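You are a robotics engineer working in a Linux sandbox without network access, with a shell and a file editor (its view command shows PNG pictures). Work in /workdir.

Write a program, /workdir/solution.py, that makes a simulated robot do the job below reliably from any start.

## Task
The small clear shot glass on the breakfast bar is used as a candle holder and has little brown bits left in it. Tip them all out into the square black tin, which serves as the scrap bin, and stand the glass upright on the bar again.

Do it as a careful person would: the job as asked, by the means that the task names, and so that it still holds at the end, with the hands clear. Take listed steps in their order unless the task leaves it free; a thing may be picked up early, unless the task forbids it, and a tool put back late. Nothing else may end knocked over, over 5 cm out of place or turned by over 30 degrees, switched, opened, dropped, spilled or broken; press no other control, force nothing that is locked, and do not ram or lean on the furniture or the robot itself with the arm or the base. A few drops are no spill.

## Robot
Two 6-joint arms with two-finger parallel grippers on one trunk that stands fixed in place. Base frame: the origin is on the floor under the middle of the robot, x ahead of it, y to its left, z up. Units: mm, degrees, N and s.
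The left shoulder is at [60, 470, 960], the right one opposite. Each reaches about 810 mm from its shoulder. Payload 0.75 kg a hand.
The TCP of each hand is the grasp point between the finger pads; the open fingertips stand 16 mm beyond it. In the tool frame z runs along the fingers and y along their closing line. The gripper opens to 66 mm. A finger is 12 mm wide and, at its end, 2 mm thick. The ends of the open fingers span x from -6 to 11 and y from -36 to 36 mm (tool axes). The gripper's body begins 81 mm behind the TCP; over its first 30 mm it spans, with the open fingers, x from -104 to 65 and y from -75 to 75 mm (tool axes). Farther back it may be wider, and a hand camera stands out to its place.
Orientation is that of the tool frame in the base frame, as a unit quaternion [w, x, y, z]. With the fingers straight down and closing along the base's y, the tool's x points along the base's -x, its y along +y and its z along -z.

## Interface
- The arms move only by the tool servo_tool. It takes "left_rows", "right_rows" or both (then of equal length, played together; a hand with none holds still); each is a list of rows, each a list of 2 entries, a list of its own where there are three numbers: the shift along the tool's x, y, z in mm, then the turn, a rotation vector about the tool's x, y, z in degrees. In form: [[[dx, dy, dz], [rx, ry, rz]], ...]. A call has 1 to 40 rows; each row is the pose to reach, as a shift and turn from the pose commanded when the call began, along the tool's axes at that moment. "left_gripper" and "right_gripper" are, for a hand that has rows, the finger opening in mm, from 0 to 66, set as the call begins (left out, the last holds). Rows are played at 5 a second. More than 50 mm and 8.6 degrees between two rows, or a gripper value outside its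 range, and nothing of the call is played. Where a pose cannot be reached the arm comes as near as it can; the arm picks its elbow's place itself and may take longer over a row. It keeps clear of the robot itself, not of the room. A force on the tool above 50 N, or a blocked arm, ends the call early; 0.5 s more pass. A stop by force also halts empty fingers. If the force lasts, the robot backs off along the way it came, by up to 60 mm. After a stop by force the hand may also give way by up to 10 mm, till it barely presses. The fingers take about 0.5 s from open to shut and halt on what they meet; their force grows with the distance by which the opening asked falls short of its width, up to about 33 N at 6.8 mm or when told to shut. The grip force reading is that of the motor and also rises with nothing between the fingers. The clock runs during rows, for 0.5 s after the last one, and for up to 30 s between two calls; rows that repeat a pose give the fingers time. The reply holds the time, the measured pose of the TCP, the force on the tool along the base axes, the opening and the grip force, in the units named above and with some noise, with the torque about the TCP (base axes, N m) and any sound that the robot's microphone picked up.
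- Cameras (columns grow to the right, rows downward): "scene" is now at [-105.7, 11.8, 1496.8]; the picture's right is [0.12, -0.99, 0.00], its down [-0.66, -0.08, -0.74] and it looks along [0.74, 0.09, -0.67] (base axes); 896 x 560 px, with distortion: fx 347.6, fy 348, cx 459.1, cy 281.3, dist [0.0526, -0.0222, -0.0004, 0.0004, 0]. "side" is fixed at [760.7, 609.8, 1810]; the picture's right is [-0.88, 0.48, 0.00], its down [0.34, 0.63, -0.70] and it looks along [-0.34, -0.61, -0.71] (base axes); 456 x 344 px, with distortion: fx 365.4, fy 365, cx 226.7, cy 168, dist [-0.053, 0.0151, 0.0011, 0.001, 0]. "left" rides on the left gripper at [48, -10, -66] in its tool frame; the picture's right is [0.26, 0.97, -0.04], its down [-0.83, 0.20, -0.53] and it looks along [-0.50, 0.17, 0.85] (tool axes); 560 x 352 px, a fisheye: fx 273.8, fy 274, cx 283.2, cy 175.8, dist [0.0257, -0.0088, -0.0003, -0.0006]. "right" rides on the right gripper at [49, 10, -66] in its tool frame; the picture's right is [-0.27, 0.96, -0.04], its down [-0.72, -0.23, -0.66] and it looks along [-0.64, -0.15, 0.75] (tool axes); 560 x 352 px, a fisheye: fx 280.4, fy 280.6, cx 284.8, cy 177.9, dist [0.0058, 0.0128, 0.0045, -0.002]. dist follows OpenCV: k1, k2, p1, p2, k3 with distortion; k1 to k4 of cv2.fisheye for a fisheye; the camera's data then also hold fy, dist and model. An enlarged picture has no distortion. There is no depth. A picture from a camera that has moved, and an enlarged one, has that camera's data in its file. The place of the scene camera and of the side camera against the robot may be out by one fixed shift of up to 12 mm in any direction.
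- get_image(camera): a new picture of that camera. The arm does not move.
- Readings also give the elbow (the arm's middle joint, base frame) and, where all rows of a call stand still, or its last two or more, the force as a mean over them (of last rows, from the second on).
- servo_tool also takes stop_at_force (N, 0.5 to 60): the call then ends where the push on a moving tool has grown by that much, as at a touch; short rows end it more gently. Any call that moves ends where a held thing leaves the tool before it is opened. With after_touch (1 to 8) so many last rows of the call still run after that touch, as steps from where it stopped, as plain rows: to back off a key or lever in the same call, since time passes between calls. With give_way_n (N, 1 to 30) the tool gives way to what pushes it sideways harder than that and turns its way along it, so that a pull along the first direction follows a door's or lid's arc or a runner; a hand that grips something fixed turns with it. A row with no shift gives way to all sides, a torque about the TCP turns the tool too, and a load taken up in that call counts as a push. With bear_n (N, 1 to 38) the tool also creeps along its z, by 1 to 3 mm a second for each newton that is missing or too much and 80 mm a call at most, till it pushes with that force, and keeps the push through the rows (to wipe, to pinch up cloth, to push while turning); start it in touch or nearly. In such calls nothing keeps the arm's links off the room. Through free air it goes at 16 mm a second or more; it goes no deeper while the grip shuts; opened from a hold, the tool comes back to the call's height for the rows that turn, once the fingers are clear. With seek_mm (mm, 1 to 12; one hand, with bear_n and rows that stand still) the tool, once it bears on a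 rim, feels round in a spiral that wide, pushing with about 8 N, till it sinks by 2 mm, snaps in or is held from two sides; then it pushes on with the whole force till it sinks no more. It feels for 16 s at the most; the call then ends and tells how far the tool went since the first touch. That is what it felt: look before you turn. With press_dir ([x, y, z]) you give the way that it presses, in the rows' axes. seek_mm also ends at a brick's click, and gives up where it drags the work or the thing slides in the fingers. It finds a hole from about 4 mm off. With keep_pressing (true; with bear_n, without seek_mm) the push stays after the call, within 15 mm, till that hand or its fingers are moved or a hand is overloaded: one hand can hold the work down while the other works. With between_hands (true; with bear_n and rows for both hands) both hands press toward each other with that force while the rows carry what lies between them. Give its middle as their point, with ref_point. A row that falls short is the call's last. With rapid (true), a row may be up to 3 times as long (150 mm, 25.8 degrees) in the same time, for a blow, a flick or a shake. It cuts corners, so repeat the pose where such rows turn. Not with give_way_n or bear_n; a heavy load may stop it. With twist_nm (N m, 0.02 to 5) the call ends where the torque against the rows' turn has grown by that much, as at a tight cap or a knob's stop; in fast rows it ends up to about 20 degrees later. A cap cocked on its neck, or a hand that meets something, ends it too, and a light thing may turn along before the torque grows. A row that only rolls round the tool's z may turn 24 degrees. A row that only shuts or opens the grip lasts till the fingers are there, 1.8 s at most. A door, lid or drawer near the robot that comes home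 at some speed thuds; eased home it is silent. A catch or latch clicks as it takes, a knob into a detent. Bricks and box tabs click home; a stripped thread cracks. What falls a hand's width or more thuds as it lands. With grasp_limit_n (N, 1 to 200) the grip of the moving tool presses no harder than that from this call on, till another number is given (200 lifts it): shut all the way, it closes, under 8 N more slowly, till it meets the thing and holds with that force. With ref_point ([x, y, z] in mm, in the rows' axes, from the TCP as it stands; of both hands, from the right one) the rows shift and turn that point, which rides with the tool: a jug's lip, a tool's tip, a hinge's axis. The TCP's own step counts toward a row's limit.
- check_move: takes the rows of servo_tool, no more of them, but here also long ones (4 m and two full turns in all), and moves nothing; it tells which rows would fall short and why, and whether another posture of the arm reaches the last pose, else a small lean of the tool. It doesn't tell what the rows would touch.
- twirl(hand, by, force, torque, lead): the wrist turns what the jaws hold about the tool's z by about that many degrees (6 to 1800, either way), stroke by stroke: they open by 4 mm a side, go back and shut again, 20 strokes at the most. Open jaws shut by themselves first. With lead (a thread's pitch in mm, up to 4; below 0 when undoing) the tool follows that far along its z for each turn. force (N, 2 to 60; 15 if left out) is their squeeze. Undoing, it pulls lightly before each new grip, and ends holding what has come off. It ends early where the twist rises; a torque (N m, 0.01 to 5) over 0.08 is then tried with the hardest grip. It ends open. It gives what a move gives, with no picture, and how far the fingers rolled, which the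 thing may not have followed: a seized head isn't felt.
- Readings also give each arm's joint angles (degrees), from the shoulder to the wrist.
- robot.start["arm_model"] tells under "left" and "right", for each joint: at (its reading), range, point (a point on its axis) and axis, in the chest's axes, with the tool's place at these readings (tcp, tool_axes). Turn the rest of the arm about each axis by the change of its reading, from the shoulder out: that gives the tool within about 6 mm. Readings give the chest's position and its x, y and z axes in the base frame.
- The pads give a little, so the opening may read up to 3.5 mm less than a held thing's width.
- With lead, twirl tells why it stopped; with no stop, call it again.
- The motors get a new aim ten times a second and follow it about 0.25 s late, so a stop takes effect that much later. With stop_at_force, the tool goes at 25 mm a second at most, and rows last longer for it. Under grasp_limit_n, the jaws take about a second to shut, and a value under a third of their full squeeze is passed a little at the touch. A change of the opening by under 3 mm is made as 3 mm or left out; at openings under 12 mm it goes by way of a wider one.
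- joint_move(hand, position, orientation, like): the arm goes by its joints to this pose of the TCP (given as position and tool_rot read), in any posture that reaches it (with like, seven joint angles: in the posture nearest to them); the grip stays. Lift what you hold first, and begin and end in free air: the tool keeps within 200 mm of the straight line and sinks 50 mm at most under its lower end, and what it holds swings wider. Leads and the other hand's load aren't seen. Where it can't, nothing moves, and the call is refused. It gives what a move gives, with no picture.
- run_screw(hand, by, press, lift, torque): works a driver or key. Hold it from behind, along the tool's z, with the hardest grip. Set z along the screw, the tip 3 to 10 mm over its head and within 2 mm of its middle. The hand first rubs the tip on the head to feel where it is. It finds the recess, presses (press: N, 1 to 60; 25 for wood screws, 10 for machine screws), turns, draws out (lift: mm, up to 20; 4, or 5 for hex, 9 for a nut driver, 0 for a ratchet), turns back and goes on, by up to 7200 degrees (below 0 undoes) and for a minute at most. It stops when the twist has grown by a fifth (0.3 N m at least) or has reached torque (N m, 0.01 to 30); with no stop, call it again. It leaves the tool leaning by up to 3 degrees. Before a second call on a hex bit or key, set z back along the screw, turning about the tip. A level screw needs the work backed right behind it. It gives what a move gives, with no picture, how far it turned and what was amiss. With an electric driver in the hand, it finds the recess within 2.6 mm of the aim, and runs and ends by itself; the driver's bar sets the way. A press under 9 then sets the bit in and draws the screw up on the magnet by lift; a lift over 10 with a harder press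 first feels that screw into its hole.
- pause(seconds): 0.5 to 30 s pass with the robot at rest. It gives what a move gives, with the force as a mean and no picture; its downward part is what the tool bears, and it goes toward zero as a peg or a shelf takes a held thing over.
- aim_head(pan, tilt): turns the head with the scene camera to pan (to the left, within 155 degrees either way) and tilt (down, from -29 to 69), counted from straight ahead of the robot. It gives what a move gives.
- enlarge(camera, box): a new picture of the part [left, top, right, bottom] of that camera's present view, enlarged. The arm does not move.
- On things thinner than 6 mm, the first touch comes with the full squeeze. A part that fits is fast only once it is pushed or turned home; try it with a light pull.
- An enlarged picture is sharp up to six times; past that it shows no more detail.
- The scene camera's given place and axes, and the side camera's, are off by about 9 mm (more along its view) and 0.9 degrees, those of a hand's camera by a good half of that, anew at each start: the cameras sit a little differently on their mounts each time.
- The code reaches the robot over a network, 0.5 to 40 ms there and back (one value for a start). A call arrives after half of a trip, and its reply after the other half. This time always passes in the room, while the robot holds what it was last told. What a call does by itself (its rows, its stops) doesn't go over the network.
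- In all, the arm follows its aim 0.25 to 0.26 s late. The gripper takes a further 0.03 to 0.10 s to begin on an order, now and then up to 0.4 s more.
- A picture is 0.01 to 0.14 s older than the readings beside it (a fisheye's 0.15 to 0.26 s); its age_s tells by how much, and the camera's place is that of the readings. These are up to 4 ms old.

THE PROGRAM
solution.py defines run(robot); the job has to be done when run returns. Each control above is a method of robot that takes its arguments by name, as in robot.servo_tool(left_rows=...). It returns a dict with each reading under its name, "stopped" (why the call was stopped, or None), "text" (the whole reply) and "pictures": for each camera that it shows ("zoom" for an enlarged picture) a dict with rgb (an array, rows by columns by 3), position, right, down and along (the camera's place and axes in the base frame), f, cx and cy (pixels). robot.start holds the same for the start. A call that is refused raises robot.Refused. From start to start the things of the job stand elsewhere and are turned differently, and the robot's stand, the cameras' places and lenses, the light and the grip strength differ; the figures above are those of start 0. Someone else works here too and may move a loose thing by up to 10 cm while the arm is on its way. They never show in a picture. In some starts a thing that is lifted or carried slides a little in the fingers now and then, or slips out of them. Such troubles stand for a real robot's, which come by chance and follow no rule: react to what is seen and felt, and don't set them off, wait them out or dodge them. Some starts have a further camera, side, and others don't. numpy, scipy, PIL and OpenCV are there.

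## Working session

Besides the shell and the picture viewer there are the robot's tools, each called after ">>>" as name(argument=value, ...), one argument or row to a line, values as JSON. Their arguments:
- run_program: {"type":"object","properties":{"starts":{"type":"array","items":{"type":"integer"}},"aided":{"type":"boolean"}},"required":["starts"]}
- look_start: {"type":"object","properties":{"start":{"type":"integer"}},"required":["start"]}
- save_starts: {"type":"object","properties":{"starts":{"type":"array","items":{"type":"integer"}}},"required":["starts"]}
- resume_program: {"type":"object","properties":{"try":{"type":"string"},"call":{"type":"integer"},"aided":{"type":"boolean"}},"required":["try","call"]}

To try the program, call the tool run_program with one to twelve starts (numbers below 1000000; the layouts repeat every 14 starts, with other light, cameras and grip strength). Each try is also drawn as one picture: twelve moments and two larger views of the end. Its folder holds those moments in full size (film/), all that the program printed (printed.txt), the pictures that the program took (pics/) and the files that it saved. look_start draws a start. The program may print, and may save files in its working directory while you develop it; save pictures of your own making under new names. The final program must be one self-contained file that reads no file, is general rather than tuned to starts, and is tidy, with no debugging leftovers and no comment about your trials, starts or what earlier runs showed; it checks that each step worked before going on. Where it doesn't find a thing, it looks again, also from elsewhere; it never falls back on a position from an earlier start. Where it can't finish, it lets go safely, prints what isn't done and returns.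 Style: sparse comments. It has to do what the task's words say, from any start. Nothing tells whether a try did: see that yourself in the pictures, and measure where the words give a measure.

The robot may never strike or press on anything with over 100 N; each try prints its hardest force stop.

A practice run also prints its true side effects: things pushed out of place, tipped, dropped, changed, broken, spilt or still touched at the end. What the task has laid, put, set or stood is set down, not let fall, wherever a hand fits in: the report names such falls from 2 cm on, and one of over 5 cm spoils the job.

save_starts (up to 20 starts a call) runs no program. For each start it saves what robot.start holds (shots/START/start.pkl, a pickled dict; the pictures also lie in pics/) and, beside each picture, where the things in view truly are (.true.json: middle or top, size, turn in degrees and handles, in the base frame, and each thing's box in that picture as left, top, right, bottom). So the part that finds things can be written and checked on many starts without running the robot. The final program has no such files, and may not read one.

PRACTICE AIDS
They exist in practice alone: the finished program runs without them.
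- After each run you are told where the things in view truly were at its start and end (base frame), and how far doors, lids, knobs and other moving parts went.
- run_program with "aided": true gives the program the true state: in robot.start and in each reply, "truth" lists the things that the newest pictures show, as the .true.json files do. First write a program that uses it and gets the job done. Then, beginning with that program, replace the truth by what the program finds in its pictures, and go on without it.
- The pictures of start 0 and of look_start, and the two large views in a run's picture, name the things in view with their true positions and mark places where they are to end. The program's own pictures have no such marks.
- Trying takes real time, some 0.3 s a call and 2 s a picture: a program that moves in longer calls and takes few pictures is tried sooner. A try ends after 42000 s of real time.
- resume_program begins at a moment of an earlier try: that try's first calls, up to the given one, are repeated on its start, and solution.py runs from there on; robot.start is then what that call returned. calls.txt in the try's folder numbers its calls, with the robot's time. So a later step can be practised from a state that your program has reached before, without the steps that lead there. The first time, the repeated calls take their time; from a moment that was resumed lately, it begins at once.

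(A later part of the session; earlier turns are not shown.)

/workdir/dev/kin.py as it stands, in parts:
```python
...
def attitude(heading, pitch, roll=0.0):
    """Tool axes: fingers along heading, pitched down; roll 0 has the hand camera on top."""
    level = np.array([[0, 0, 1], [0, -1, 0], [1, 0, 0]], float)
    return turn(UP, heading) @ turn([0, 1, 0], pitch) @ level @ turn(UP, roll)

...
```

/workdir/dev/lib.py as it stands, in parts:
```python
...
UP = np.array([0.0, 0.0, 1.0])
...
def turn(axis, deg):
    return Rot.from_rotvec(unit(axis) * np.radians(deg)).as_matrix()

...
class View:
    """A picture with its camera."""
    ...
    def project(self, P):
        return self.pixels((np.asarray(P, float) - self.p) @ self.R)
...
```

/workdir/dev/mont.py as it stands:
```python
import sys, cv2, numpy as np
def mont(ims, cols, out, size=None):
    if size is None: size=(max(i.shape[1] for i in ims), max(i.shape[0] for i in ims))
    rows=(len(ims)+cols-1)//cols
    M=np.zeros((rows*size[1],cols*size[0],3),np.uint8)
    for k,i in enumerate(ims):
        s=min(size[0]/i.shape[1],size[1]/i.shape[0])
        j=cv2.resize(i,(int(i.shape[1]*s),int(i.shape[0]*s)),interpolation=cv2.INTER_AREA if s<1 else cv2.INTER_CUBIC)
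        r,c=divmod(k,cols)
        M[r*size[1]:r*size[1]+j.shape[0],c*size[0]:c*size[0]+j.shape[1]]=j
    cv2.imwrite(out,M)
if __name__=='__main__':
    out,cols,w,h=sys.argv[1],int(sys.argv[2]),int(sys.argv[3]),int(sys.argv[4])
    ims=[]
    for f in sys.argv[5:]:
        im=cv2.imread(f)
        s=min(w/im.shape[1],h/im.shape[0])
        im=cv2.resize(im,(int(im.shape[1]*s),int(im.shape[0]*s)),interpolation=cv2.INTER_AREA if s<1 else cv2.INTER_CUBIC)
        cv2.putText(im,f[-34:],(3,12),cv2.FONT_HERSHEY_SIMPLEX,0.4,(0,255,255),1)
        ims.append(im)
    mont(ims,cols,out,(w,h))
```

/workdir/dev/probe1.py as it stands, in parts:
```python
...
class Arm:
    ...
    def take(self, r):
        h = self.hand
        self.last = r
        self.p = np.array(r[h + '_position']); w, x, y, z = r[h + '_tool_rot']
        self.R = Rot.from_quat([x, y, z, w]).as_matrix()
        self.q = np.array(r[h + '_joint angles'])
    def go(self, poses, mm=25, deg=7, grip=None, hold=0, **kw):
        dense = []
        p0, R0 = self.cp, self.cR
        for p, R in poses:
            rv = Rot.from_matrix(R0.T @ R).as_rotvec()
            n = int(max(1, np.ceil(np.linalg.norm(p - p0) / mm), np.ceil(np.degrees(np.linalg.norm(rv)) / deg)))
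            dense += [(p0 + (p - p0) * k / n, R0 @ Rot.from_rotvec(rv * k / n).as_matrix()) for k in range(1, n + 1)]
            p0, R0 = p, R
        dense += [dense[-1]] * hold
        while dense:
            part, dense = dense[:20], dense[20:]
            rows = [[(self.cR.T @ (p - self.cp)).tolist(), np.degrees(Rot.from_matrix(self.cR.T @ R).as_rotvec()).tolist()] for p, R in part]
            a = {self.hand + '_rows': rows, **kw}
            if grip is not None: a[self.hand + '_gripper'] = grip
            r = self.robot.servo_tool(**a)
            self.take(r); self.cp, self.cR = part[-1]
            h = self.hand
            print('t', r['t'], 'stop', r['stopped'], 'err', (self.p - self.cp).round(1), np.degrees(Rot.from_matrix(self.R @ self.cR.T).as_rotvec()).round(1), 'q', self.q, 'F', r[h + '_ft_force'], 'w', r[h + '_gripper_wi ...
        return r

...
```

```bash
cd /workdir && cat > dev/t4.py <<'E'
import pickle,sys,json
sys.path.insert(0,'dev')
from lib import *
from mont import mont
ims=[]
for i in range(40):
    s=pickle.load(open(f'shots/{i}/start.pkl','rb')); T={o['name']:o for o in json.load(open(f'shots/{i}/pics/000_scene.true.json'))['things']}
    V=View(s['pictures']['scene'])
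    if 'brownie tin' not in T or 'shot glass' not in T: print(i,'hidden',list(T)); continue
    t=T['brownie tin']; c=np.array(t['centre']); z0,z1=t['foot_top_z']; R=turn(UP,t['yaw'])
    L=np.log(cv2.GaussianBlur(V.rgb.astype(np.float32),(0,0),1)+4)
    g=np.stack(np.meshgrid(np.arange(-170,171,5.),np.arange(-170,171,5.),[0]),-1).reshape(-1,3); d=np.abs(g).max(1)
    def st(P):
        uv=V.project(P).round().astype(int); l=L[uv[:,1].clip(0,559),uv[:,0].clip(0,895)]
        f=np.c_[l.mean(1),l[:,0]-l[:,2],l[:,0]-l[:,1]]
        return np.percentile(f,[10,50,90],axis=0).T.round(2).tolist()
    f=lambda a:' | '.join(' '.join('%5.2f'%x for x in r) for r in a)
    print('%2d'%i,'tin',f(st(g[d<85]@R.T+[c[0],c[1],z1])),'  wood',f(st(g[d>150]@R.T+[c[0],c[1],z0])))
    if i in (1,15,29,4,11,0):
        X,Y=np.meshgrid(np.arange(1100,200,-2.),np.arange(800,-800,-2.),indexing='ij')
        uv=V.project(np.stack([X,Y,0*X+z0],-1)).astype(np.float32)
        im=cv2.remap(V.rgb[...,::-1],uv,None,cv2.INTER_LINEAR)
        for sy in (470,-470):
            for r in (700,750): cv2.circle(im,((800-sy)//2,(1100-60)//2),r//2,(0,255,0),1)
        if i in (1,29,11,4): ims.append(im)
mont(ims,2,'dev/m1.png')
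E
python3 dev/t4.py
```

```text
 0 tin  3.34  3.72  3.83 | -0.11 -0.06 -0.03 | -0.05 -0.02 -0.01   wood  4.02  4.43  4.58 |  0.18  0.36  0.47 |  0.07  0.19  0.24
 1 tin  3.42  4.01  4.55 | -0.04 -0.01  0.08 | -0.00  0.01  0.05   wood  3.48  4.71  4.96 |  0.03  0.22  0.49 |  0.02  0.13  0.24
 2 tin  3.55  4.18  4.32 | -0.20 -0.18 -0.16 | -0.13 -0.12 -0.11   wood  4.22  4.62  4.77 | -0.11  0.14  0.32 | -0.09  0.04  0.11
 3 tin  3.61  4.50  4.63 | -0.14 -0.13 -0.12 | -0.08 -0.07 -0.05   wood  4.14  4.55  4.79 | -0.10  0.25  0.40 | -0.05  0.12  0.18
 4 tin  3.28  4.19  4.75 | -0.01  0.01  0.03 |  0.02  0.03  0.06   wood  4.53  4.83  5.08 |  0.16  0.28  0.36 |  0.09  0.16  0.20
 5 tin  3.39  4.01  4.18 | -0.10 -0.08 -0.06 | -0.06 -0.05 -0.03   wood  4.38  4.57  4.77 |  0.14  0.32  0.41 |  0.01  0.12  0.16
 6 tin  3.22  4.44  4.64 | -0.08 -0.04 -0.03 | -0.10 -0.09 -0.05   wood  4.16  4.60  4.82 |  0.05  0.33  0.58 | -0.02  0.12  0.23
 7 tin  3.53  4.77  4.88 |  0.00  0.02  0.04 |  0.03  0.04  0.06   wood  4.40  4.90  5.03 |  0.08  0.29  0.44 |  0.08  0.19  0.26
 8 tin  3.48  3.82  3.90 | -0.08 -0.06 -0.03 | -0.06 -0.03 -0.01   wood  4.15  4.60  4.74 |  0.08  0.23  0.37 |  0.01  0.10  0.15
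 9 tin  3.06  3.58  3.71 | -0.14 -0.10 -0.06 | -0.09 -0.06 -0.03   wood  4.06  4.32  4.53 |  0.08  0.29  0.41 | -0.00  0.13  0.19
10 tin  3.47  3.85  3.95 | -0.12 -0.09 -0.06 | -0.01  0.01  0.04   wood  4.21  4.60  4.77 |  0.05  0.27  0.42 |  0.04  0.19  0.26
11 tin  3.51  3.93  4.03 | -0.14 -0.09 -0.08 | -0.10 -0.08 -0.07   wood  4.43  4.67  4.83 |  0.15  0.28  0.38 |  0.02  0.09  0.12
12 tin  3.77  4.47  4.54 | -0.07 -0.06 -0.02 |  0.02  0.03  0.05   wood  4.24  4.72  4.98 |  0.08  0.32  0.47 |  0.08  0.21  0.26
13 tin  3.37  3.84  4.02 | -0.04 -0.00  0.07 |  0.03  0.05  0.09   wood  4.25  4.54  4.68 |  0.13  0.32  0.47 |  0.09  0.21  0.27
14 tin  3.50  3.81  3.88 | -0.04 -0.01  0.01 | -0.06 -0.03 -0.02   wood  3.81  4.51  4.71 | -0.03  0.36  0.48 | -0.04  0.16  0.21
15 tin  3.36  3.70  4.41 | -0.05 -0.03  0.04 | -0.04 -0.02  0.02   wood  3.65  4.76  4.98 | -0.01  0.18  0.36 | -0.01  0.08  0.17
16 tin  3.60  4.20  4.32 |  0.04  0.05  0.08 |  0.04  0.06  0.09   wood  4.17  4.60  4.75 |  0.10  0.35  0.53 |  0.09  0.21  0.28
17 tin  3.31  4.48  4.67 | -0.04 -0.02 -0.00 | -0.03 -0.02  0.01   wood  4.42  4.64  4.82 |  0.26  0.38  0.50 |  0.11  0.16  0.21
18 tin  3.01  4.16  4.57 | -0.04 -0.03  0.00 | -0.05 -0.04  0.01   wood  4.47  4.73  4.84 |  0.13  0.27  0.36 |  0.08  0.12  0.16
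19 tin  3.31  3.64  3.77 |  0.08  0.09  0.11 |  0.07  0.09  0.10   wood  3.86  4.27  4.42 |  0.33  0.45  0.58 |  0.16  0.26  0.31
20 tin  3.12  4.23  4.61 | -0.04 -0.02  0.00 | -0.06 -0.05 -0.02   wood  3.93  4.44  4.67 |  0.03  0.36  0.70 | -0.01  0.13  0.24
21 tin  3.21  4.49  4.61 | -0.20 -0.14 -0.13 | -0.16 -0.14 -0.13   wood  4.06  4.63  4.88 | -0.10  0.17  0.35 | -0.11  0.01  0.08
22 tin  3.40  3.86  3.96 | -0.00  0.03  0.05 | -0.06 -0.04 -0.02   wood  4.35  4.62  4.71 |  0.21  0.32  0.46 |  0.00  0.13  0.19
23 tin  3.52  4.13  4.28 |  0.04  0.06  0.09 |  0.01  0.02  0.04   wood  4.55  4.87  5.03 |  0.20  0.41  0.57 |  0.06  0.17  0.22
24 tin  3.35  3.90  4.00 | -0.04  0.01  0.03 | -0.02  0.00  0.02   wood  4.23  4.61  4.79 |  0.16  0.37  0.51 |  0.11  0.18  0.24
25 tin  3.65  3.99  4.08 | -0.07 -0.01  0.01 | -0.03 -0.01  0.01   wood  4.44  4.64  4.80 |  0.20  0.33  0.43 |  0.07  0.15  0.19
26 tin  4.07  4.56  4.63 |  0.00  0.01  0.03 |  0.03  0.04  0.05   wood  4.09  4.75  4.91 |  0.05  0.30  0.42 |  0.08  0.20  0.25
27 tin  3.10  3.68  3.87 |  0.02  0.06  0.09 |  0.03  0.05  0.08   wood  4.24  4.58  4.68 |  0.20  0.34  0.47 |  0.11  0.21  0.27
28 tin  3.54  3.85  3.95 |  0.02  0.07  0.10 |  0.03  0.06  0.08   wood  4.40  4.61  4.76 |  0.30  0.57  0.67 |  0.16  0.29  0.33
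29 tin  3.09  3.56  4.52 |  0.01  0.04  0.11 |  0.00  0.02  0.05   wood  3.50  4.42  4.90 |  0.03  0.21  0.47 |  0.01  0.11  0.22
30 tin  3.55  4.19  4.30 | -0.04 -0.02  0.00 |  0.00  0.02  0.04   wood  4.29  4.63  4.82 |  0.09  0.26  0.45 |  0.08  0.17  0.28
31 tin  3.14  4.36  4.51 | -0.04 -0.03 -0.00 | -0.06 -0.05 -0.02   wood  4.30  4.56  4.73 |  0.30  0.43  0.56 |  0.10  0.15  0.20
32 tin  3.15  4.17  4.65 | -0.05 -0.01  0.00 |  0.04  0.04  0.07   wood  4.45  4.73  5.01 |  0.14  0.26  0.35 |  0.15  0.19  0.24
33 tin  3.25  3.81  3.99 | -0.04 -0.01  0.01 |  0.01  0.02  0.04   wood  4.18  4.50  4.74 |  0.14  0.34  0.48 |  0.08  0.20  0.25
34 tin  3.30  4.14  4.71 |  0.08  0.09  0.12 |  0.09  0.09  0.12   wood  4.17  4.60  4.83 |  0.30  0.42  0.66 |  0.19  0.24  0.32
35 tin  3.18  4.44  4.71 | -0.08 -0.02 -0.01 |  0.01  0.02  0.06   wood  4.20  4.70  4.94 |  0.06  0.28  0.57 |  0.06  0.17  0.28
36 tin  3.42  3.85  3.94 | -0.01  0.03  0.05 |  0.04  0.07  0.09   wood  4.37  4.62  4.72 |  0.19  0.36  0.49 |  0.13  0.26  0.33
37 tin  3.47  3.91  4.02 | -0.12 -0.08 -0.04 | -0.05 -0.03 -0.01   wood  4.39  4.66  4.85 |  0.12  0.32  0.44 |  0.04  0.19  0.24
38 tin  3.28  3.80  3.90 | -0.08 -0.01  0.01 |  0.04  0.06  0.08   wood  4.06  4.50  4.71 |  0.15  0.37  0.51 |  0.12  0.22  0.27
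39 tin  3.49  3.98  4.09 | -0.17 -0.11 -0.09 | -0.06 -0.04 -0.01   wood  4.42  4.64  4.79 |  0.01  0.26  0.36 |  0.01  0.16  0.20
```

View /workdir/dev/m1.png

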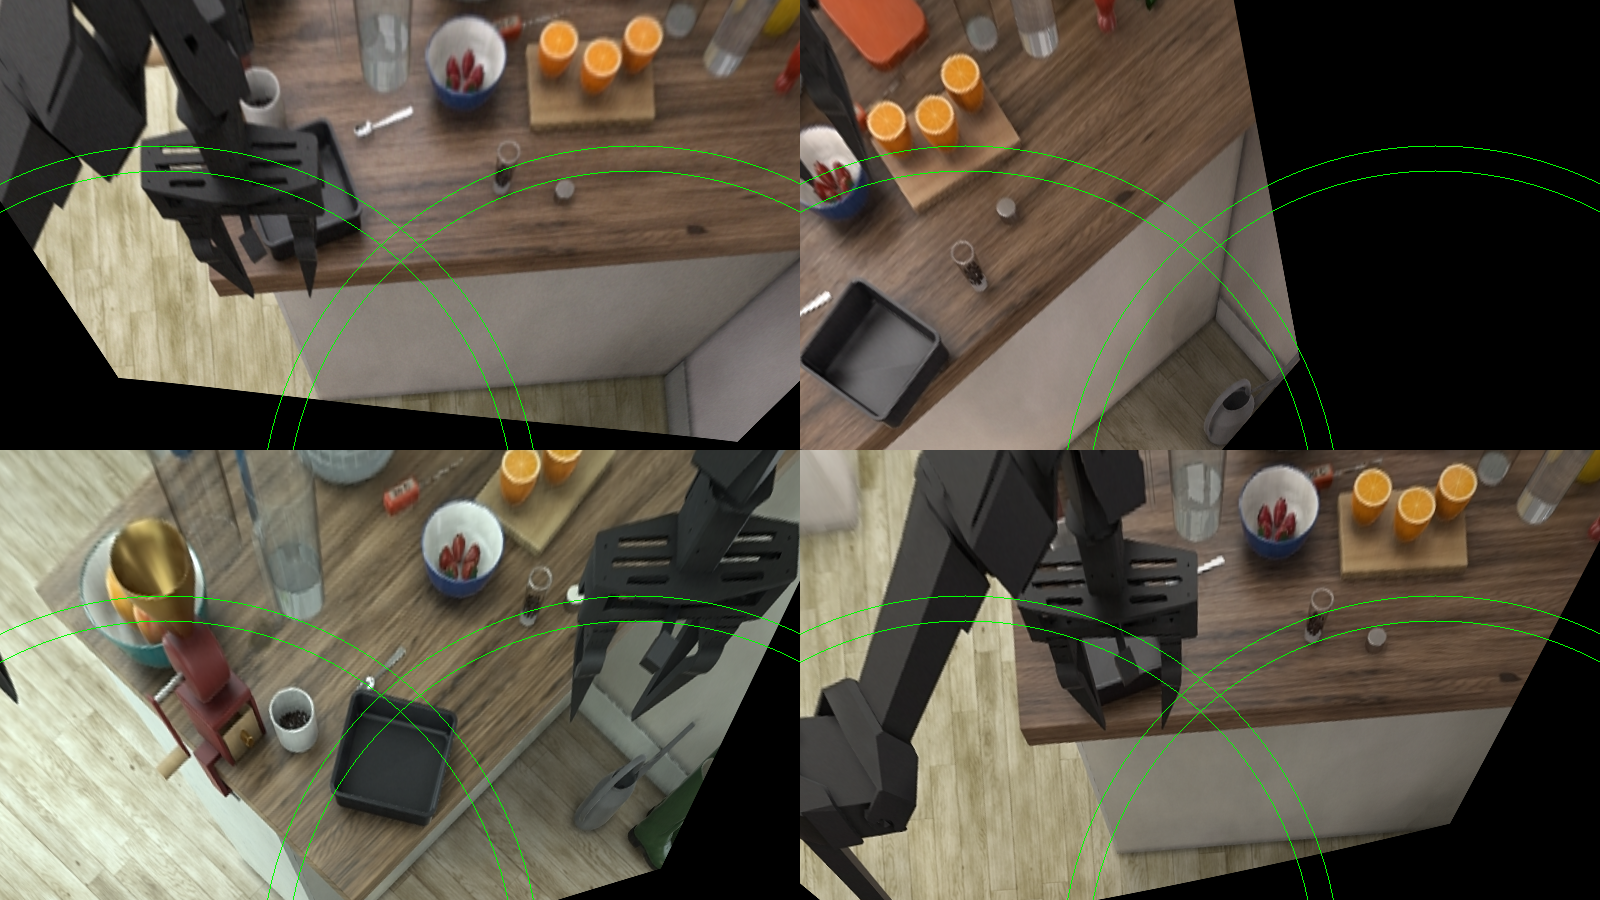

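```bash
cd /workdir && sed -n '1,/^def run/p' dev/probe1.py | sed "s/, 'q', self.q, 'F'/, 'F'/; s/, 'w', r\[h + '_gripper_width'\], r\[h + '_finger_force'\], list(r.get('pictures', {}))//" > dev/probe2.py && cat >> dev/probe2.py <<'E'
    arm = Arm(robot, 'right')
    R = attitude(30, 45)
    P = np.array([680, -470, 1020.])
    arm.go([(arm.cp * .7 + P * .3 + [0, 0, 50], attitude(100, 80)), (P + [0, 0, 80], R), (P, R)], mm=40, deg=8)
    print('lift fast'); arm.go([(P + [0, 0, 60], R)], mm=15)
    for k in range(3): arm.go([(arm.cp, R)], hold=4)
    print('pause'); arm.take(robot.pause(seconds=3)); print((arm.p - arm.cp).round(1))
    print('down'); arm.go([(P, R)], mm=15); arm.go([(arm.cp, R)], hold=4)
    print('lift slow')
    for k in range(6): arm.go([(arm.cp + [0, 0, 10], R)], mm=3)
    print('down slow')
    for k in range(4): arm.go([(arm.cp - [0, 0, 10], R)], mm=3)
    print('side')
    for d in (4, 4, -4, -4): arm.go([(arm.cp + [0, d, 0], R)], mm=3, hold=2)
    print('radial')
    for d in (4, 4, -4, -4, -30, 0): arm.go([(arm.cp + [d, 0, 0], R)], mm=8, hold=2)
    print('far'); R = attitude(10, 42)
    for x in (770, 790, 805, 830):
        r = arm.go([(np.array([x, -470, 950.]), R)], hold=5); print(arm.q)
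    print(r['text'][:200], r['text'][-300:])
    arm.go([(P, R)], hold=5); arm.go([(P, R)], hold=10)
    print(robot.check_move(right_rows=[[[0, 0, 50], [0, 0, 0]]])); print(robot.check_move(right_rows=[[[0, 0, 500], [0, 0, 0]]]))
    r = robot.aim_head(pan=-20, tilt=40); print(r['t'], list(r['pictures']), r['stopped'])
    r = robot.enlarge(camera='scene', box=[800, 10, 895, 100]); print(r['text'], r['pictures']['zoom']['rgb'].shape)
    try: r = robot.enlarge(camera='scene', box=[800.5, -10, 920, 100]); print(r['text'], r['pictures']['zoom']['rgb'].shape)
    except robot.Refused as e: print(e)
E
cat dev/kin.py dev/cam.py dev/probe2.py > solution.py
```

```text
(no output)
```

>>> run_program(
  starts=[1],
  aided=true,
)

```text
start 1: the program ran to its end; ended at 58 s after 40 calls; force stops 0; side effects: none; picture: runs/005_start1/film.png
truly, at the start (base frame, mm): shot glass middle [729.0, -227.0, 889.0], turned 104.0 degrees; brownie tin middle [695.0, 172.0, 882.0], turned 20.0 degrees
truly, at the end (base frame, mm): shot glass middle [729.0, -227.0, 889.0], turned 104.0 degrees; brownie tin middle [695.0, 172.0, 882.0], turned 20.0 degrees; tealight middle [706.0, -349.0, 870.0], turned 152.0 degrees; orange half middle [904.0, -403.0, 895.0], turned -88.0 degrees; orange half middle [945.0, -480.0, 895.0], turned -88.0 degrees; serving board middle [923.0, -404.0, 869.0], turned -88.0 degrees; orange half middle [939.0, -323.0, 895.0], turned -88.0 degrees; soda carafe middle [979.0, -671.0, 953.0], turned -86.0 degrees; strawberry middle [902.0, -160.0, 881.0], turned -161.0 degrees; strawberry middle [926.0, -175.0, 881.0], turned -89.0 degrees; tumbler glass middle [1058.0, -590.0, 906.0], turned -86.0 degrees; egg cup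 middle [930.0, -798.0, 886.0], turned -86.0 degrees; berry bowl middle [925.0, -152.0, 885.0], turned -89.0 degrees
l', 'centre': [925.0, -152.0, 885.0], 'size': [152.0, 148.0, 44.0], 'yaw': -89.0, 'tilt': 0, 'foot_top_z': [863.0, 907.0]}], 'pictures': {}}
{'stopped': None, 'text': 'right hand would fall short: row 1 (row 1: joint 2 at its end (1 is at the shoulder); short by 280.0 mm and 0.0 degrees; no clear posture reaches the last pose from here)', 'right hand would fall short': 'row 1 (row 1: joint 2 at its end (1 is at the shoulder); short by 280.0 mm and 0.0 degrees; no clear posture reaches the last pose from here)', 'truth': [{'name': 'shot glass', 'centre': [729.0, -227.0, 889.0], 'size': [42.0, 41.0, 52.0], 'yaw': 104.0, 'tilt': 0, 'foot_top_z': [863.0, 915.0]}, {'name': 'brownie tin', 'centre': [695.0, 172.0, 882.0], 'size': [190.0, 190.0, 38.0], 'yaw': 20.0, 'tilt': 0, 'foot_top_z': [863.0, 901.0]}, {'name': 'tealight', 'centre': [706.0, -349.0, 870.0], 'size': [36.0, 36.0, 14.0], 'yaw': 152.0, 'tilt': 180, 'foot_top_z': [863.0, 877.0]}, {'name': 'orange half', 'centre': [904.0, -403.0, 895.0], 'size': [70.0, 70.0, 38.0], 'yaw': -88.0, 'tilt': 0, 'foot_top_z': [876.0, 914.0]}, {'name': 'orange half', 'centre': [945.0, -480.0, 895.0], 'size': [70.0, 70.0, 38.0], 'yaw': -88.0, 'tilt': 0, 'foot_top_z': [876.0, 914.0]}, {'name': 'serving board', 'centre': [923.0, -404.0, 869.0], 'size': [247.0, 161.0, 13.0], 'yaw': -88.0, 'tilt': 0, 'foot_top_z': [863.0, 876.0]}, {'name': 'orange half', 'centre': [939.0, -323.0, 895.0], 'size': [70.0, 70.0, 38.0], 'yaw': -88.0, 'tilt': 0, 'foot_top_z': [876.0, 914.0]}, {'name': 'soda carafe', 'centre': [979.0, -671.0, 953.0], 'size': [76.0, 76.0, 180.0], 'yaw': -86.0, 'tilt': 0, 'foot_top_z': [863.0, 1043.0]}, {'name': 'strawberry',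 'centre': [902.0, -160.0, 881.0], 'size': [31.0, 24.0, 24.0], 'yaw': -161.0, 'tilt': 2, 'foot_top_z': [869.0, 894.0]}, {'name': 'strawberry', 'centre': [926.0, -175.0, 881.0], 'size': [31.0, 24.0, 24.0], 'yaw': -89.0, 'tilt': 2, 'foot_top_z': [869.0, 894.0]}, {'name': 'tumbler glass', 'centre': [1058.0, -590.0, 906.0], 'size': [72.0, 70.0, 85.0], 'yaw': -86.0, 'tilt': 0, 'foot_top_z': [863.0, 948.0]}, {'name': 'egg cup', 'centre': [930.0, -798.0, 886.0], 'size': [47.0, 47.0, 46.0], 'yaw': -86.0, 'tilt': 0, 'foot_top_z': [863.0, 909.0]}, {'name': 'berry bowl', 'centre': [925.0, -152.0, 885.0], 'size': [152.0, 148.0, 44.0], 'yaw': -89.0, 'tilt': 0, 'foot_top_z': [863.0, 907.0]}], 'pictures': {}}
57.5 [] None
6.40 times; it has an f, cx and cy of its own (563, 896, 3)
-10 is not a number from 0 to 560
```

```bash
cd /workdir && cut -c1-130 runs/005_start1/printed.txt | sed 's/stop None //' | head -64
```

```text
t 4.6 err [-3.4 -2.2 -2.7] [-0.8  0.7  0.4] F [-22.8, 3.1, -9.0]
t 5.7 err [ 0.7 -3.2  5.2] [-0.7  0.1 -0. ] F [3.8, -1.1, 6.7]
lift fast
t 7.0 err [-0.1 -1.7 -6.6] [-0.5  0.9 -0.1] F [-19.5, 2.3, -8.1]
t 8.6 err [-0.1 -1.7 -5.6] [-0.6  0.9 -0.2] F [-20.9, 2.3, -9.2]
t 10.1 err [-0.1 -1.7 -5.6] [-0.6  0.9 -0.2] F [-22.1, 2.4, -9.2]
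t 11.7 err [-0.1 -1.7 -5.6] [-0.6  0.9 -0.2] F [-21.3, 2.6, -8.9]
pause
[ 0.  -1.7 -5.6]
down
t 16.6 err [ 0.8 -2.   1.3] [-0.7  0.3 -0.1] F [5.9, -1.1, 5.8]
t 18.1 err [ 0.8 -1.9  0.9] [-0.7  0.3 -0.1] F [6.4, -1.6, 5.7]
lift slow
t 19.4 err [-0.6 -1.2 -8.1] [-0.5  0.9 -0. ] F [-18.1, 2.0, -6.3]
t 20.8 err [-0.1 -1.2 -8.8] [-0.5  1.   0. ] F [-17.9, 3.4, -6.5]
t 22.1 err [ -0.5  -1.4 -11.5] [-0.5  1.2 -0.2] F [-14.9, 2.4, -7.4]
t 23.5 err [  0.3  -1.4 -10.3] [-0.5  1.1 -0.2] F [-17.4, 2.1, -7.2]
t 24.8 err [ 0.2 -1.1 -9.1] [-0.4  1.   0. ] F [-19.2, 2.7, -8.5]
t 26.2 err [ 0.  -1.2 -6.2] [-0.6  0.7 -0. ] F [-21.8, 2.3, -9.4]
down slow
t 27.5 err [ 0.9 -1.9 -3.8] [-0.6  0.7 -0.2] F [9.8, -3.6, 7.3]
t 28.9 err [ 0.9 -1.2 -4.9] [-0.7  0.8 -0.2] F [11.5, -1.4, 7.0]
t 30.3 err [ 1.5 -1.7 -2.4] [-0.6  0.6 -0.1] F [9.3, -1.7, 7.0]
t 31.6 err [ 1.8 -1.5 -0.9] [-0.6  0.3 -0.1] F [6.3, -1.8, 5.5]
side
t 33.0 err [ 1.4 -2.7 -4.9] [-0.5  0.6 -0. ] F [10.1, -3.0, 5.1]
t 34.3 err [ 1.6 -2.2 -6.2] [-0.5  0.7  0.1] F [11.3, -2.6, 5.8]
t 35.7 err [ 1.3  1.5 -6.9] [-0.5  0.7  0.1] F [11.7, -1.8, 5.4]
t 37.0 err [ 0.8  0.5 -6.9] [-0.6  0.8 -0.1] F [-6.7, 2.7, -1.4]
radial
t 38.2 err [-0.7  1.1 -2.7] [-0.6  0.4  0.2] F [-23.4, 3.6, -6.8]
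t 39.3 err [-1.4  0.5 -2.4] [-0.5  0.6  0.2] F [-24.1, 4.2, -7.2]
t 40.5 err [ 1.8  0.6 -4.6] [-0.5  0.8  0.1] F [10.9, -1.7, 6.3]
t 41.6 err [  2.5   0.8 -16.1] [-0.4  1.9  0.2] F [20.7, -2.8, 4.9]
t 43.3 err [  2.8  -0.1 -20.7] [-0.3  2.3  0.2] F [24.8, -3.6, 2.2]
t 44.5 err [  2.8  -0.1 -20.7] [-0.3  2.3  0.2] F [24.3, -3.6, 3.3]
far
t 47.2 err [-2.3 -3.  -4.5] [-0.4  0.9  0.1] F [-28.1, 0.6, -1.3]
[ -2.9  49.    0.   46.7  15.   38.8 159. ]
t 49.0 err [ 1.5 -3.5  3. ] [-0.5 -0.4  0. ] F [3.9, -1.2, 3.4]
[ -2.8  57.9   0.   28.9  12.7  46.3 162. ]
t 49.8 err [-7.3 -1.5 -4.4] [-0.4  0.5  0.1] F [-14.4, 0.4, 1.0]
[ -2.6  65.2   0.   15.5  11.4  53.1 164.1]
t 50.5 err [-32.2  -1.5  -4.2] [-0.5  0.5  0.1] F [-14.0, -0.3, 0.7]
[ -2.6  65.2   0.   15.3  11.4  53.1 164.1]
t: 50.5
left_position: [265.5, 117.9, 1146.7]
left_tool_rot: [-0.002, 0.0, 1.0, 0.007]
left_ft_force: [-3.8, 4.5, -6.2]
left_wrist_torque: [-0.21, -0.25, 0.03]
left_gripper_width: 66.1
left_finger_for each, approached as far as the arm can: row 1 (row 1: the arm is stretched; short by 25.0 mm and 0.0 degrees)
right joints allow a turn about the tool's z of: [10.0, -340.0]
chest position: [0.1, 0.0, 960.0]
chest axes: [[1.0, 0.0, 0.0], [0.0, 1.0, 0.0], [0.0, 0.0, 1.0]]
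head pan, tilt: [-5.8, 28.9]
t 53.5 err [-29.7   1.9 -21.3] [-0.3  2.1  0.4] F [21.0, -1.6, 0.5]
t 56.3 err [-29.7   1.9 -21.3] [-0.3  2.1  0.4] F [21.5, -0.9, 1.1]
{'stopped': None, 'text': 'every row is in reach', 'every row is in reach': '', 'truth': [{'name': 'shot glass', 'centre': [729.0,
{'stopped': None, 'text': 'right hand would fall short: row 1 (row 1: joint 2 at its end (1 is at the shoulder); short by 280.0 mm
57.5 [] None
6.40 times; it has an f, cx and cy of its own (563, 896, 3)
-10 is not a number from 0 to 560
```

```bash
mkdir -p /workdir/src && cd /workdir && cat > src/a_base.py <<'E'
"""Empty the shot glass into the square tin and stand it on the bar again."""
from dataclasses import dataclass
from itertools import product

import cv2
import numpy as np
from scipy import ndimage
from scipy.optimize import least_squares, minimize
from scipy.spatial.transform import Rotation

UP = np.array([0.0, 0.0, 1.0])

# Usual sizes in mm: first guesses, scaled by what the cameras measure.
BAR_HEIGHT, BAR_THICKNESS = 910.0, 38.0
TIN_SIDE, TIN_FOOT, TIN_HEIGHT = 200.0, 186.0, 40.0
RIM_RADIUS, FOOT_RADIUS, GLASS_HEIGHT = 21.8, 16.5, 55.0

GRIP_POINT = np.array([2.0, 0.0, -3.0])  # where the glass's axis crosses the pads, tool frame
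GRIP_FORCE = 22
OPEN = 66
POUR_TILT = 132


class Unfinished(Exception):
    """A step did not work."""


class GlassLost(Unfinished):
    """The glass has left the fingers."""


def unit(v):
    v = np.asarray(v, float)
    return v / (np.linalg.norm(v, axis=-1, keepdims=True) + 1e-12)


def turn(axes, *degrees):
    return Rotation.from_euler(axes, degrees if len(axes) > 1 else degrees[0], degrees=True).as_matrix()


def flat(degrees):
    a = np.radians(degrees)
    return np.stack([np.cos(a), np.sin(a), np.zeros_like(a)], -1)


def circle(n):
    return flat(np.arange(n) * 360 / n)


def bearing(v):
    return np.degrees(np.arctan2(v[1], v[0]))


def apart(a, b):
    return np.linalg.norm((a - b)[..., :2], axis=-1)


def at_height(p, z):
    return np.array([p[0], p[1], z], float)


def level_grid(centre, half, step):
    g = np.arange(-half, half + step / 2, step)
    return np.stack(np.meshgrid(g, g, [0], indexing="ij"), -1)[:, :, 0] + centre


def sample(img, uv):
    points = np.clip(uv, -1e4, 1e4).reshape(-1, 2).astype(np.float32)
    n = len(points)
    points = np.pad(points, ((0, -n % 256), (0, 0))).reshape(-1, 256, 2)
    out = cv2.remap(img, points, None, cv2.INTER_LINEAR, borderMode=cv2.BORDER_REPLICATE)
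    return out.reshape(-1, *img.shape[2:])[:n].reshape(uv.shape[:-1] + img.shape[2:])


def blur(img, sigma):
    return cv2.GaussianBlur(img.astype(np.float32), (0, 0), sigma)


def disc(radius):
    return cv2.getStructuringElement(cv2.MORPH_ELLIPSE, (2 * round(radius) + 1,) * 2)


def fill_hull(mask, uv):
    hull = cv2.convexHull(np.round(np.clip(uv, -3e3, 3e3) * 16).astype(np.int32))
    return cv2.fillConvexPoly(mask, hull, 1, shift=4)


class View:
    """A picture with its camera."""

    def __init__(self, picture):
        self.rgb = np.ascontiguousarray(picture["rgb"], np.uint8)
        self.size = np.array(self.rgb.shape[1::-1])
        self.p = np.array(picture["position"], float)
        self.R = Rotation.from_matrix(np.c_[picture["right"], picture["down"], picture["along"]]).as_matrix()
        self.f = np.array([picture["f"], picture.get("fy", picture["f"])], float)
        self.c = np.array([picture["cx"], picture["cy"]], float)
        self.fisheye = picture.get("model") == "fisheye"
        self.dist = np.array(picture.get("dist", np.zeros(5)), float)
        self.log = np.log(blur(self.rgb, 0.7) + 8)
        self.hidden = np.zeros(self.rgb.shape[:2], np.uint8)

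    def project(self, points):
        x, y, z = np.moveaxis((points - self.p) @ self.R, -1, 0)
        k = self.dist
        if self.fisheye:
            r = np.hypot(x, y) + 1e-9
            angle = np.arctan2(r, z)
            s = np.minimum(angle, 1.4) ** 2
            gain = angle * (1 + s * (k[0] + s * (k[1] + s * (k[2] + s * k[3])))) / r
            return np.stack([x * gain, y * gain], -1) * self.f + self.c
        x, y = x / np.maximum(z, 1), y / np.maximum(z, 1)
        s = np.minimum(x * x + y * y, 2.6)
        gain = 1 + s * (k[0] + s * (k[1] + s * k[4])) + np.clip(2 * (k[2] * y + k[3] * x), -0.1, 0.1)
        return np.stack([x * gain + k[3] * s, y * gain + k[2] * s], -1) * self.f + self.c

    def look_up(self, img, points):
        return sample(img, self.project(points))

    def sees(self, points):
        uv = self.project(points)
        return ((uv >= 0) & (uv <= self.size - 1)).all(-1) & (sample(self.hidden, uv) == 0)

    def cast(self, points, z):
        """Where the lines of sight through these points meet the level z."""
        ray = points - self.p
        return self.p + ray * (z - self.p[2]) / ray[..., 2:]

    def hide(self, solids):
        for points in solids:
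            fill_hull(self.hidden, self.project(points))

    def tones(self):
        """Brightness, and red over blue and red over green against the picture's own grey."""
        red, green, blue = np.moveaxis(blur(self.log, 0.8), -1, 0)
        light, warm, ruddy = (red + green + blue) / 3, red - blue, red - green
        lit = light > np.log(24)
        low, high = np.percentile(warm[lit], [4, 20])
        grey = lit & (warm >= low) & (warm <= high)
        return np.dstack([light, warm - np.median(warm[grey]), ruddy - np.median(ruddy[grey])])
E
cat > src/b_things.py <<'E'


@dataclass
class Tin:
    foot: np.ndarray
    yaw: float
    scale: float

    def outline(self):
        corners = flat(self.yaw + 45 + 90 * np.arange(4))[:, None] * np.sqrt(2)
        arcs = flat(self.yaw + 90 * np.arange(4)[:, None] + [0, 45, 90]) * 12
        rings = [corners * (side / 2 - 12) + arcs + z * UP for side, z in ((TIN_FOOT, 0), (TIN_SIDE, TIN_HEIGHT))]
        return self.foot + np.reshape(rings, (-1, 3)) * self.scale


@dataclass
class Glass:
    rim: np.ndarray
    scale: float
    axis: np.ndarray

    @property
    def foot(self):
        return self.rim - self.axis * GLASS_HEIGHT * self.scale

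    def spokes(self, n):
        side = unit(np.cross(self.axis, [0.05, 1, 0.02]))
        return circle(n) @ np.array([side, np.cross(self.axis, side), self.axis])

    def outline(self, margin=0):
        spokes = self.spokes(12)
        return np.r_[self.rim + self.axis * margin + spokes * (RIM_RADIUS * self.scale + margin),
                     self.foot - self.axis * margin + spokes * (FOOT_RADIUS * self.scale + margin)]


def tin_and_wood(view, grid):
    """How much each grid point looks like dark grey metal, and like wood."""
    light, warm, _ = np.moveaxis(view.look_up(view.tones(), grid), -1, 0)
    seen = view.sees(grid) & (light > np.log(11))
    wood = np.clip((warm - 0.08) / 0.12, 0, 1) * seen
    usual = np.median(light[wood > 0.9]) if (wood > 0.9).any() else light.max()
    metal = (1 - wood) * np.clip((usual + 0.45 - light) / 0.2, 0, 1) * seen
    return metal.astype(np.float32), wood.astype(np.float32), seen


def fit_tin(view, guess, sized):
    """Lay the tin's silhouette over the dark grey patch near the guess; also says how well it fits."""
    step, half = 2.0, 280
    grid = level_grid(guess.foot, half, step)
    metal, wood, seen = tin_and_wood(view, grid)
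    vote = (2 * metal - 1) * seen

    def tin_at(v):
        return Tin(guess.foot + [v[0], v[1], 0], guess.yaw + v[2] / 2, guess.scale + (0 if sized else v[3] / 300))

    def silhouette(tin):
        cells = (view.cast(tin.outline(), guess.foot[2]) - grid[0, 0]) / step
        return fill_hull(np.zeros(seen.shape, np.uint8), cells[:, 1::-1])

    def misfit(v):
        return np.hypot(v[0], v[1]) - vote[silhouette(tin_at(v)) > 0].sum()

    simplex = np.r_[np.zeros((1, 4)), 20 * np.eye(4)]
    fits = [minimize(misfit, np.zeros(4), method="Nelder-Mead",
                     options=dict(initial_simplex=simplex + [0, 0, yaw, 0], xatol=0.5, fatol=3))
            for yaw in (0, -60, 60)]
    tin = tin_at(min(fits, key=lambda fit: fit.fun).x)
    shape = silhouette(tin)
    inside = (shape > 0) & seen
    around = (cv2.dilate(shape, disc(9)) > cv2.dilate(shape, disc(2))) & seen
    if inside.sum() < 0.2 * shape.sum() or around.sum() < 500:
        return tin, 0.0
    return tin, metal[inside].mean() * wood[around].mean()


def find_tin(view, bar_z=None):
    step = 6.0
    level = BAR_HEIGHT if bar_z is None else bar_z
    grid = level_grid(np.array([500, 0, level + TIN_HEIGHT / 2]), 1000, step)[90:290]
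    metal, wood, _ = tin_and_wood(view, grid)
    patch = level_grid(np.zeros(3), 210, step)
    best, pick = np.zeros(metal.shape), np.zeros(metal.shape + (2,))
    for yaw, scale in product(range(0, 90, 10), (0.82, 0.94, 1.06, 1.2)):
        out = np.abs(patch @ turn("z", yaw)).max(-1) - TIN_SIDE / 2 * scale
        inner, band = out < -8, (out > 12) & (out < 36)
        score = cv2.filter2D(metal, -1, inner / inner.sum()) ** 2 * cv2.filter2D(wood, -1, band / band.sum())
        pick[score > best] = yaw, scale
        best = np.maximum(best, score)
    found = []
    for cell in peaks(best, 20, 3, 0.3):
        tin, quality = fit_tin(view, Tin(at_height(grid[cell], level), *pick[cell]), sized=False)
        if bar_z is None:
            # Slide along the line of sight till the tin's size suits the bar's height.
            scale = view.p[2] / ((view.p[2] - level) / tin.scale + BAR_HEIGHT)
            tin = Tin(view.cast(tin.foot, scale * BAR_HEIGHT), tin.yaw, scale)
        if quality > 0.62 and 0.84 < tin.scale < 1.16:
            found.append((quality, tin))
    return max(found, key=lambda f: f[0])[1] if found else None


def peaks(score, spacing, count, least):
    cells = np.argwhere((score == ndimage.maximum_filter(score, 2 * spacing + 1)) & (score > least))
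    return sorted(map(tuple, cells), key=lambda cell: -score[cell])[:count]


def rim_candidates(view, centre, half, step, scales, count):
    """Thin bright level rings of about the rim's size, the best first."""
    grid = level_grid(centre, half, step)
    pad = int(40 / step)
    img = np.pad(blur(view.look_up(view.log[..., 2], grid), 0.7 / step), pad, mode="edge")
    n = len(grid)

    def shifted(offset):
        i, j = np.round(offset[:2] / step).astype(int) + pad
        return img[i:i + n, j:j + n]

    scores = np.zeros((len(scales), n, n), np.float32)
    for (score, scale), way in product(zip(scores, scales), circle(24)):
        r = 0.93 * RIM_RADIUS * scale
        ridge = shifted(way * r) - np.maximum(shifted(way * (r - 4.5)), shifted(way * (r + 4.5)))
        score += np.clip(ridge / 0.15, -0.3, 1) / 24
    best = scores.max(0) * view.sees(grid)
    return [(best[cell], Glass(grid[cell], scales[scores[:, cell[0], cell[1]].argmax()], UP))
            for cell in peaks(best, int(15 / step), count, 0.1)]
E
cat > dev/t5.py <<'E'
import pickle,sys,json,time
sys.path.insert(0,'dev')
exec(open('src/a_base.py').read()+open('src/b_things.py').read())
for i in range(40):
    s=pickle.load(open(f'shots/{i}/start.pkl','rb')); T={o['name']:o for o in json.load(open(f'shots/{i}/pics/000_scene.true.json'))['things']}
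    V=View(s['pictures']['scene']); t0=time.time()
    t=T['brownie tin']; c=at_height(t['centre'],t['foot_top_z'][0])
    tin=find_tin(V); t1=time.time()
    g=T['shot glass']; gr=at_height(g['centre'],g['foot_top_z'][1])
    z,sc=(tin.foot[2],tin.scale) if tin else (c[2],c[2]/910)
    C=rim_candidates(V,at_height(c,z+55*sc),650,1.5,[sc*.96,sc*1.04],8)
    rank=[k for k,(q,G) in enumerate(C) if apart(G.rim,gr)<50]
    print(i,None if tin is None else ((tin.foot-c).round(),round((tin.yaw-t['yaw']+45)%90-45),round(tin.scale*200-t['size'][0]),round(float(fit_tin(V,tin,True)[1]),2)),'%.1f %.1f'%(t1-t0,time.time()-t1),rank,[round(float(q),2) for q,_ in C[:3]],(C[rank[0]][1].rim-gr).round() if rank else '')
E
python3 dev/t5.py | sed 's/array//'
```

```text
0 (([-11., -18.,   3.]), -1, 0, 0.94) 0.7 0.3 [0] [0.79, 0.25, 0.23] [-32. -16.   3.]
1 None 0.6 0.2 [0] [0.77, 0.26, 0.22] [-2. 26.  0.]
2 (([-4., -6., 18.]), -1, 2, 0.89) 0.6 0.2 [0] [0.79, 0.3, 0.26] [-18.  -2.  19.]
3 (([  5., -14.,  16.]), 1, 4, 0.88) 0.7 0.3 [0] [0.99, 0.28, 0.25] [ -0. -12.  17.]
4 (([ -6., -26.,  16.]), 3, 2, 0.79) 0.6 0.2 [0] [0.96, 0.26, 0.25] [-16. -22.  17.]
5 (([15., -4., -3.]), 0, -2, 0.97) 0.5 0.2 [0] [0.86, 0.34, 0.27] [11. -2. -4.]
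6 (([-16.,  -2.,  18.]), 0, 5, 0.84) 0.5 0.2 [0] [1.0, 0.21, 0.15] [-32.  12.  19.]
7 (([-24.,  -4.,  23.]), -2, 4, 0.87) 0.5 0.2 [0, 7] [0.9, 0.34, 0.18] [-34.   9.  24.]
8 (([33., -4., -2.]), 0, 2, 0.95) 0.6 0.2 [0] [0.78, 0.3, 0.24] [34. -8. -1.]
9 (([-6.,  1.,  6.]), 0, 2, 0.92) 0.5 0.2 [0] [0.88, 0.34, 0.27] [-8.  5.  6.]
10 (([ 34., -27., -11.]), -1, -2, 0.93) 0.5 0.2 [0] [0.69, 0.3, 0.23] [ 30. -28. -12.]
11 (([-16.,  -1.,  14.]), 0, 3, 0.95) 0.5 0.2 [0] [0.83, 0.33, 0.23] [-28.   4.  15.]
12 (([10.,  2., 10.]), 0, 1, 0.89) 0.5 0.2 [0] [0.47, 0.27, 0.23] [ 4.  4. 10.]
13 (([ 1., 31.,  4.]), 0, -1, 0.9) 0.6 0.2 [0] [0.97, 0.24, 0.24] [-3. 39.  4.]
14 (([-8., 11., 14.]), 0, 2, 0.93) 0.6 0.2 [0] [0.73, 0.24, 0.19] [-15.  14.  14.]
15 None 0.5 0.2 [0] [0.8, 0.26, 0.21] [-4. -5.  0.]
16 (([ 6., -6., 15.]), -1, 1, 0.87) 0.5 0.2 [0] [0.78, 0.31, 0.24] [-2. -0. 16.]
17 (([-7., -5., -2.]), -1, 0, 0.87) 0.5 0.2 [0] [1.0, 0.34, 0.31] [-22.  10.  -2.]
18 (([-10., -19.,  14.]), 2, 2, 0.8) 0.5 0.2 [0] [0.86, 0.2, 0.19] [-22. -16.  15.]
19 (([18., -9., 10.]), -1, 1, 0.97) 0.5 0.2 [0] [0.78, 0.32, 0.3] [ 20. -16.  10.]
20 (([4., 7., 8.]), -2, 2, 0.84) 0.5 0.2 [0, 5] [1.0, 0.27, 0.21] [-20.  16.   8.]
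21 (([-5., -3.,  8.]), -3, 1, 0.92) 0.5 0.2 [0] [1.0, 0.26, 0.24] [-26.  10.   8.]
22 (([30., 12., -9.]), 0, 0, 0.92) 0.5 0.2 [0] [0.82, 0.26, 0.25] [24.  8. -8.]
23 (([-14., -10.,   5.]), -2, 2, 0.93) 0.5 0.2 [0] [0.99, 0.33, 0.28] [-22.  -4.   5.]
24 (([10.,  1.,  4.]), 0, 1, 0.94) 0.5 0.2 [0] [0.81, 0.33, 0.31] [8. 0. 4.]
25 (([-6., 19.,  5.]), -1, 1, 0.93) 0.5 0.2 [0] [0.87, 0.29, 0.26] [-25.  23.   4.]
26 (([12., 13., 20.]), 1, 4, 0.9) 0.5 0.2 [1] [0.22, 0.22, 0.2] [ 6. 26. 21.]
27 (([-16.,   6.,   4.]), -1, -1, 0.9) 0.5 0.2 [0] [1.0, 0.32, 0.28] [-27.  14.   3.]
28 (([-9., -0., -8.]), -1, -3, 0.93) 0.5 0.2 [0] [0.72, 0.24, 0.2] [-22.   6.  -9.]
29 None 0.5 0.1 [0] [0.98, 0.23, 0.22] [2. 4. 0.]
30 (([-25.,  23.,  31.]), 0, 5, 0.85) 0.5 0.2 [] [0.73, 0.26, 0.25] 
31 (([ 4., -4.,  1.]), -2, 1, 0.84) 0.5 0.2 [0, 7] [1.0, 0.35, 0.28] [-5.  1.  1.]
32 (([-15., -20.,  16.]), 1, 2, 0.83) 0.5 0.2 [0] [0.68, 0.36, 0.18] [-28. -16.  17.]
33 (([  7., -21.,  -7.]), -1, -3, 0.97) 0.5 0.2 [0] [0.72, 0.24, 0.23] [  4. -24.  -8.]
34 (([-10.,  -9.,   5.]), -2, 2, 0.83) 0.5 0.2 [0, 2] [0.96, 0.26, 0.22] [-33.   1.   5.]
35 (([-22., -29.,  12.]), -2, 2, 0.91) 0.6 0.2 [0] [0.94, 0.19, 0.18] [-32. -26.  13.]
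36 (([19.,  1., -1.]), 0, 2, 0.95) 0.5 0.2 [0] [0.79, 0.28, 0.27] [22. -4. -0.]
37 (([-1., 10., -3.]), 0, 0, 0.93) 0.5 0.2 [0] [0.99, 0.34, 0.26] [-0. 12. -4.]
38 (([ 8., 11., -5.]), 0, -1, 0.93) 0.5 0.2 [0] [0.65, 0.29, 0.26] [ 6. 16. -5.]
39 (([ -9., -20.,   7.]), -1, 1, 0.93) 0.5 0.2 [0] [0.82, 0.23, 0.23] [-25. -19.   7.]
```

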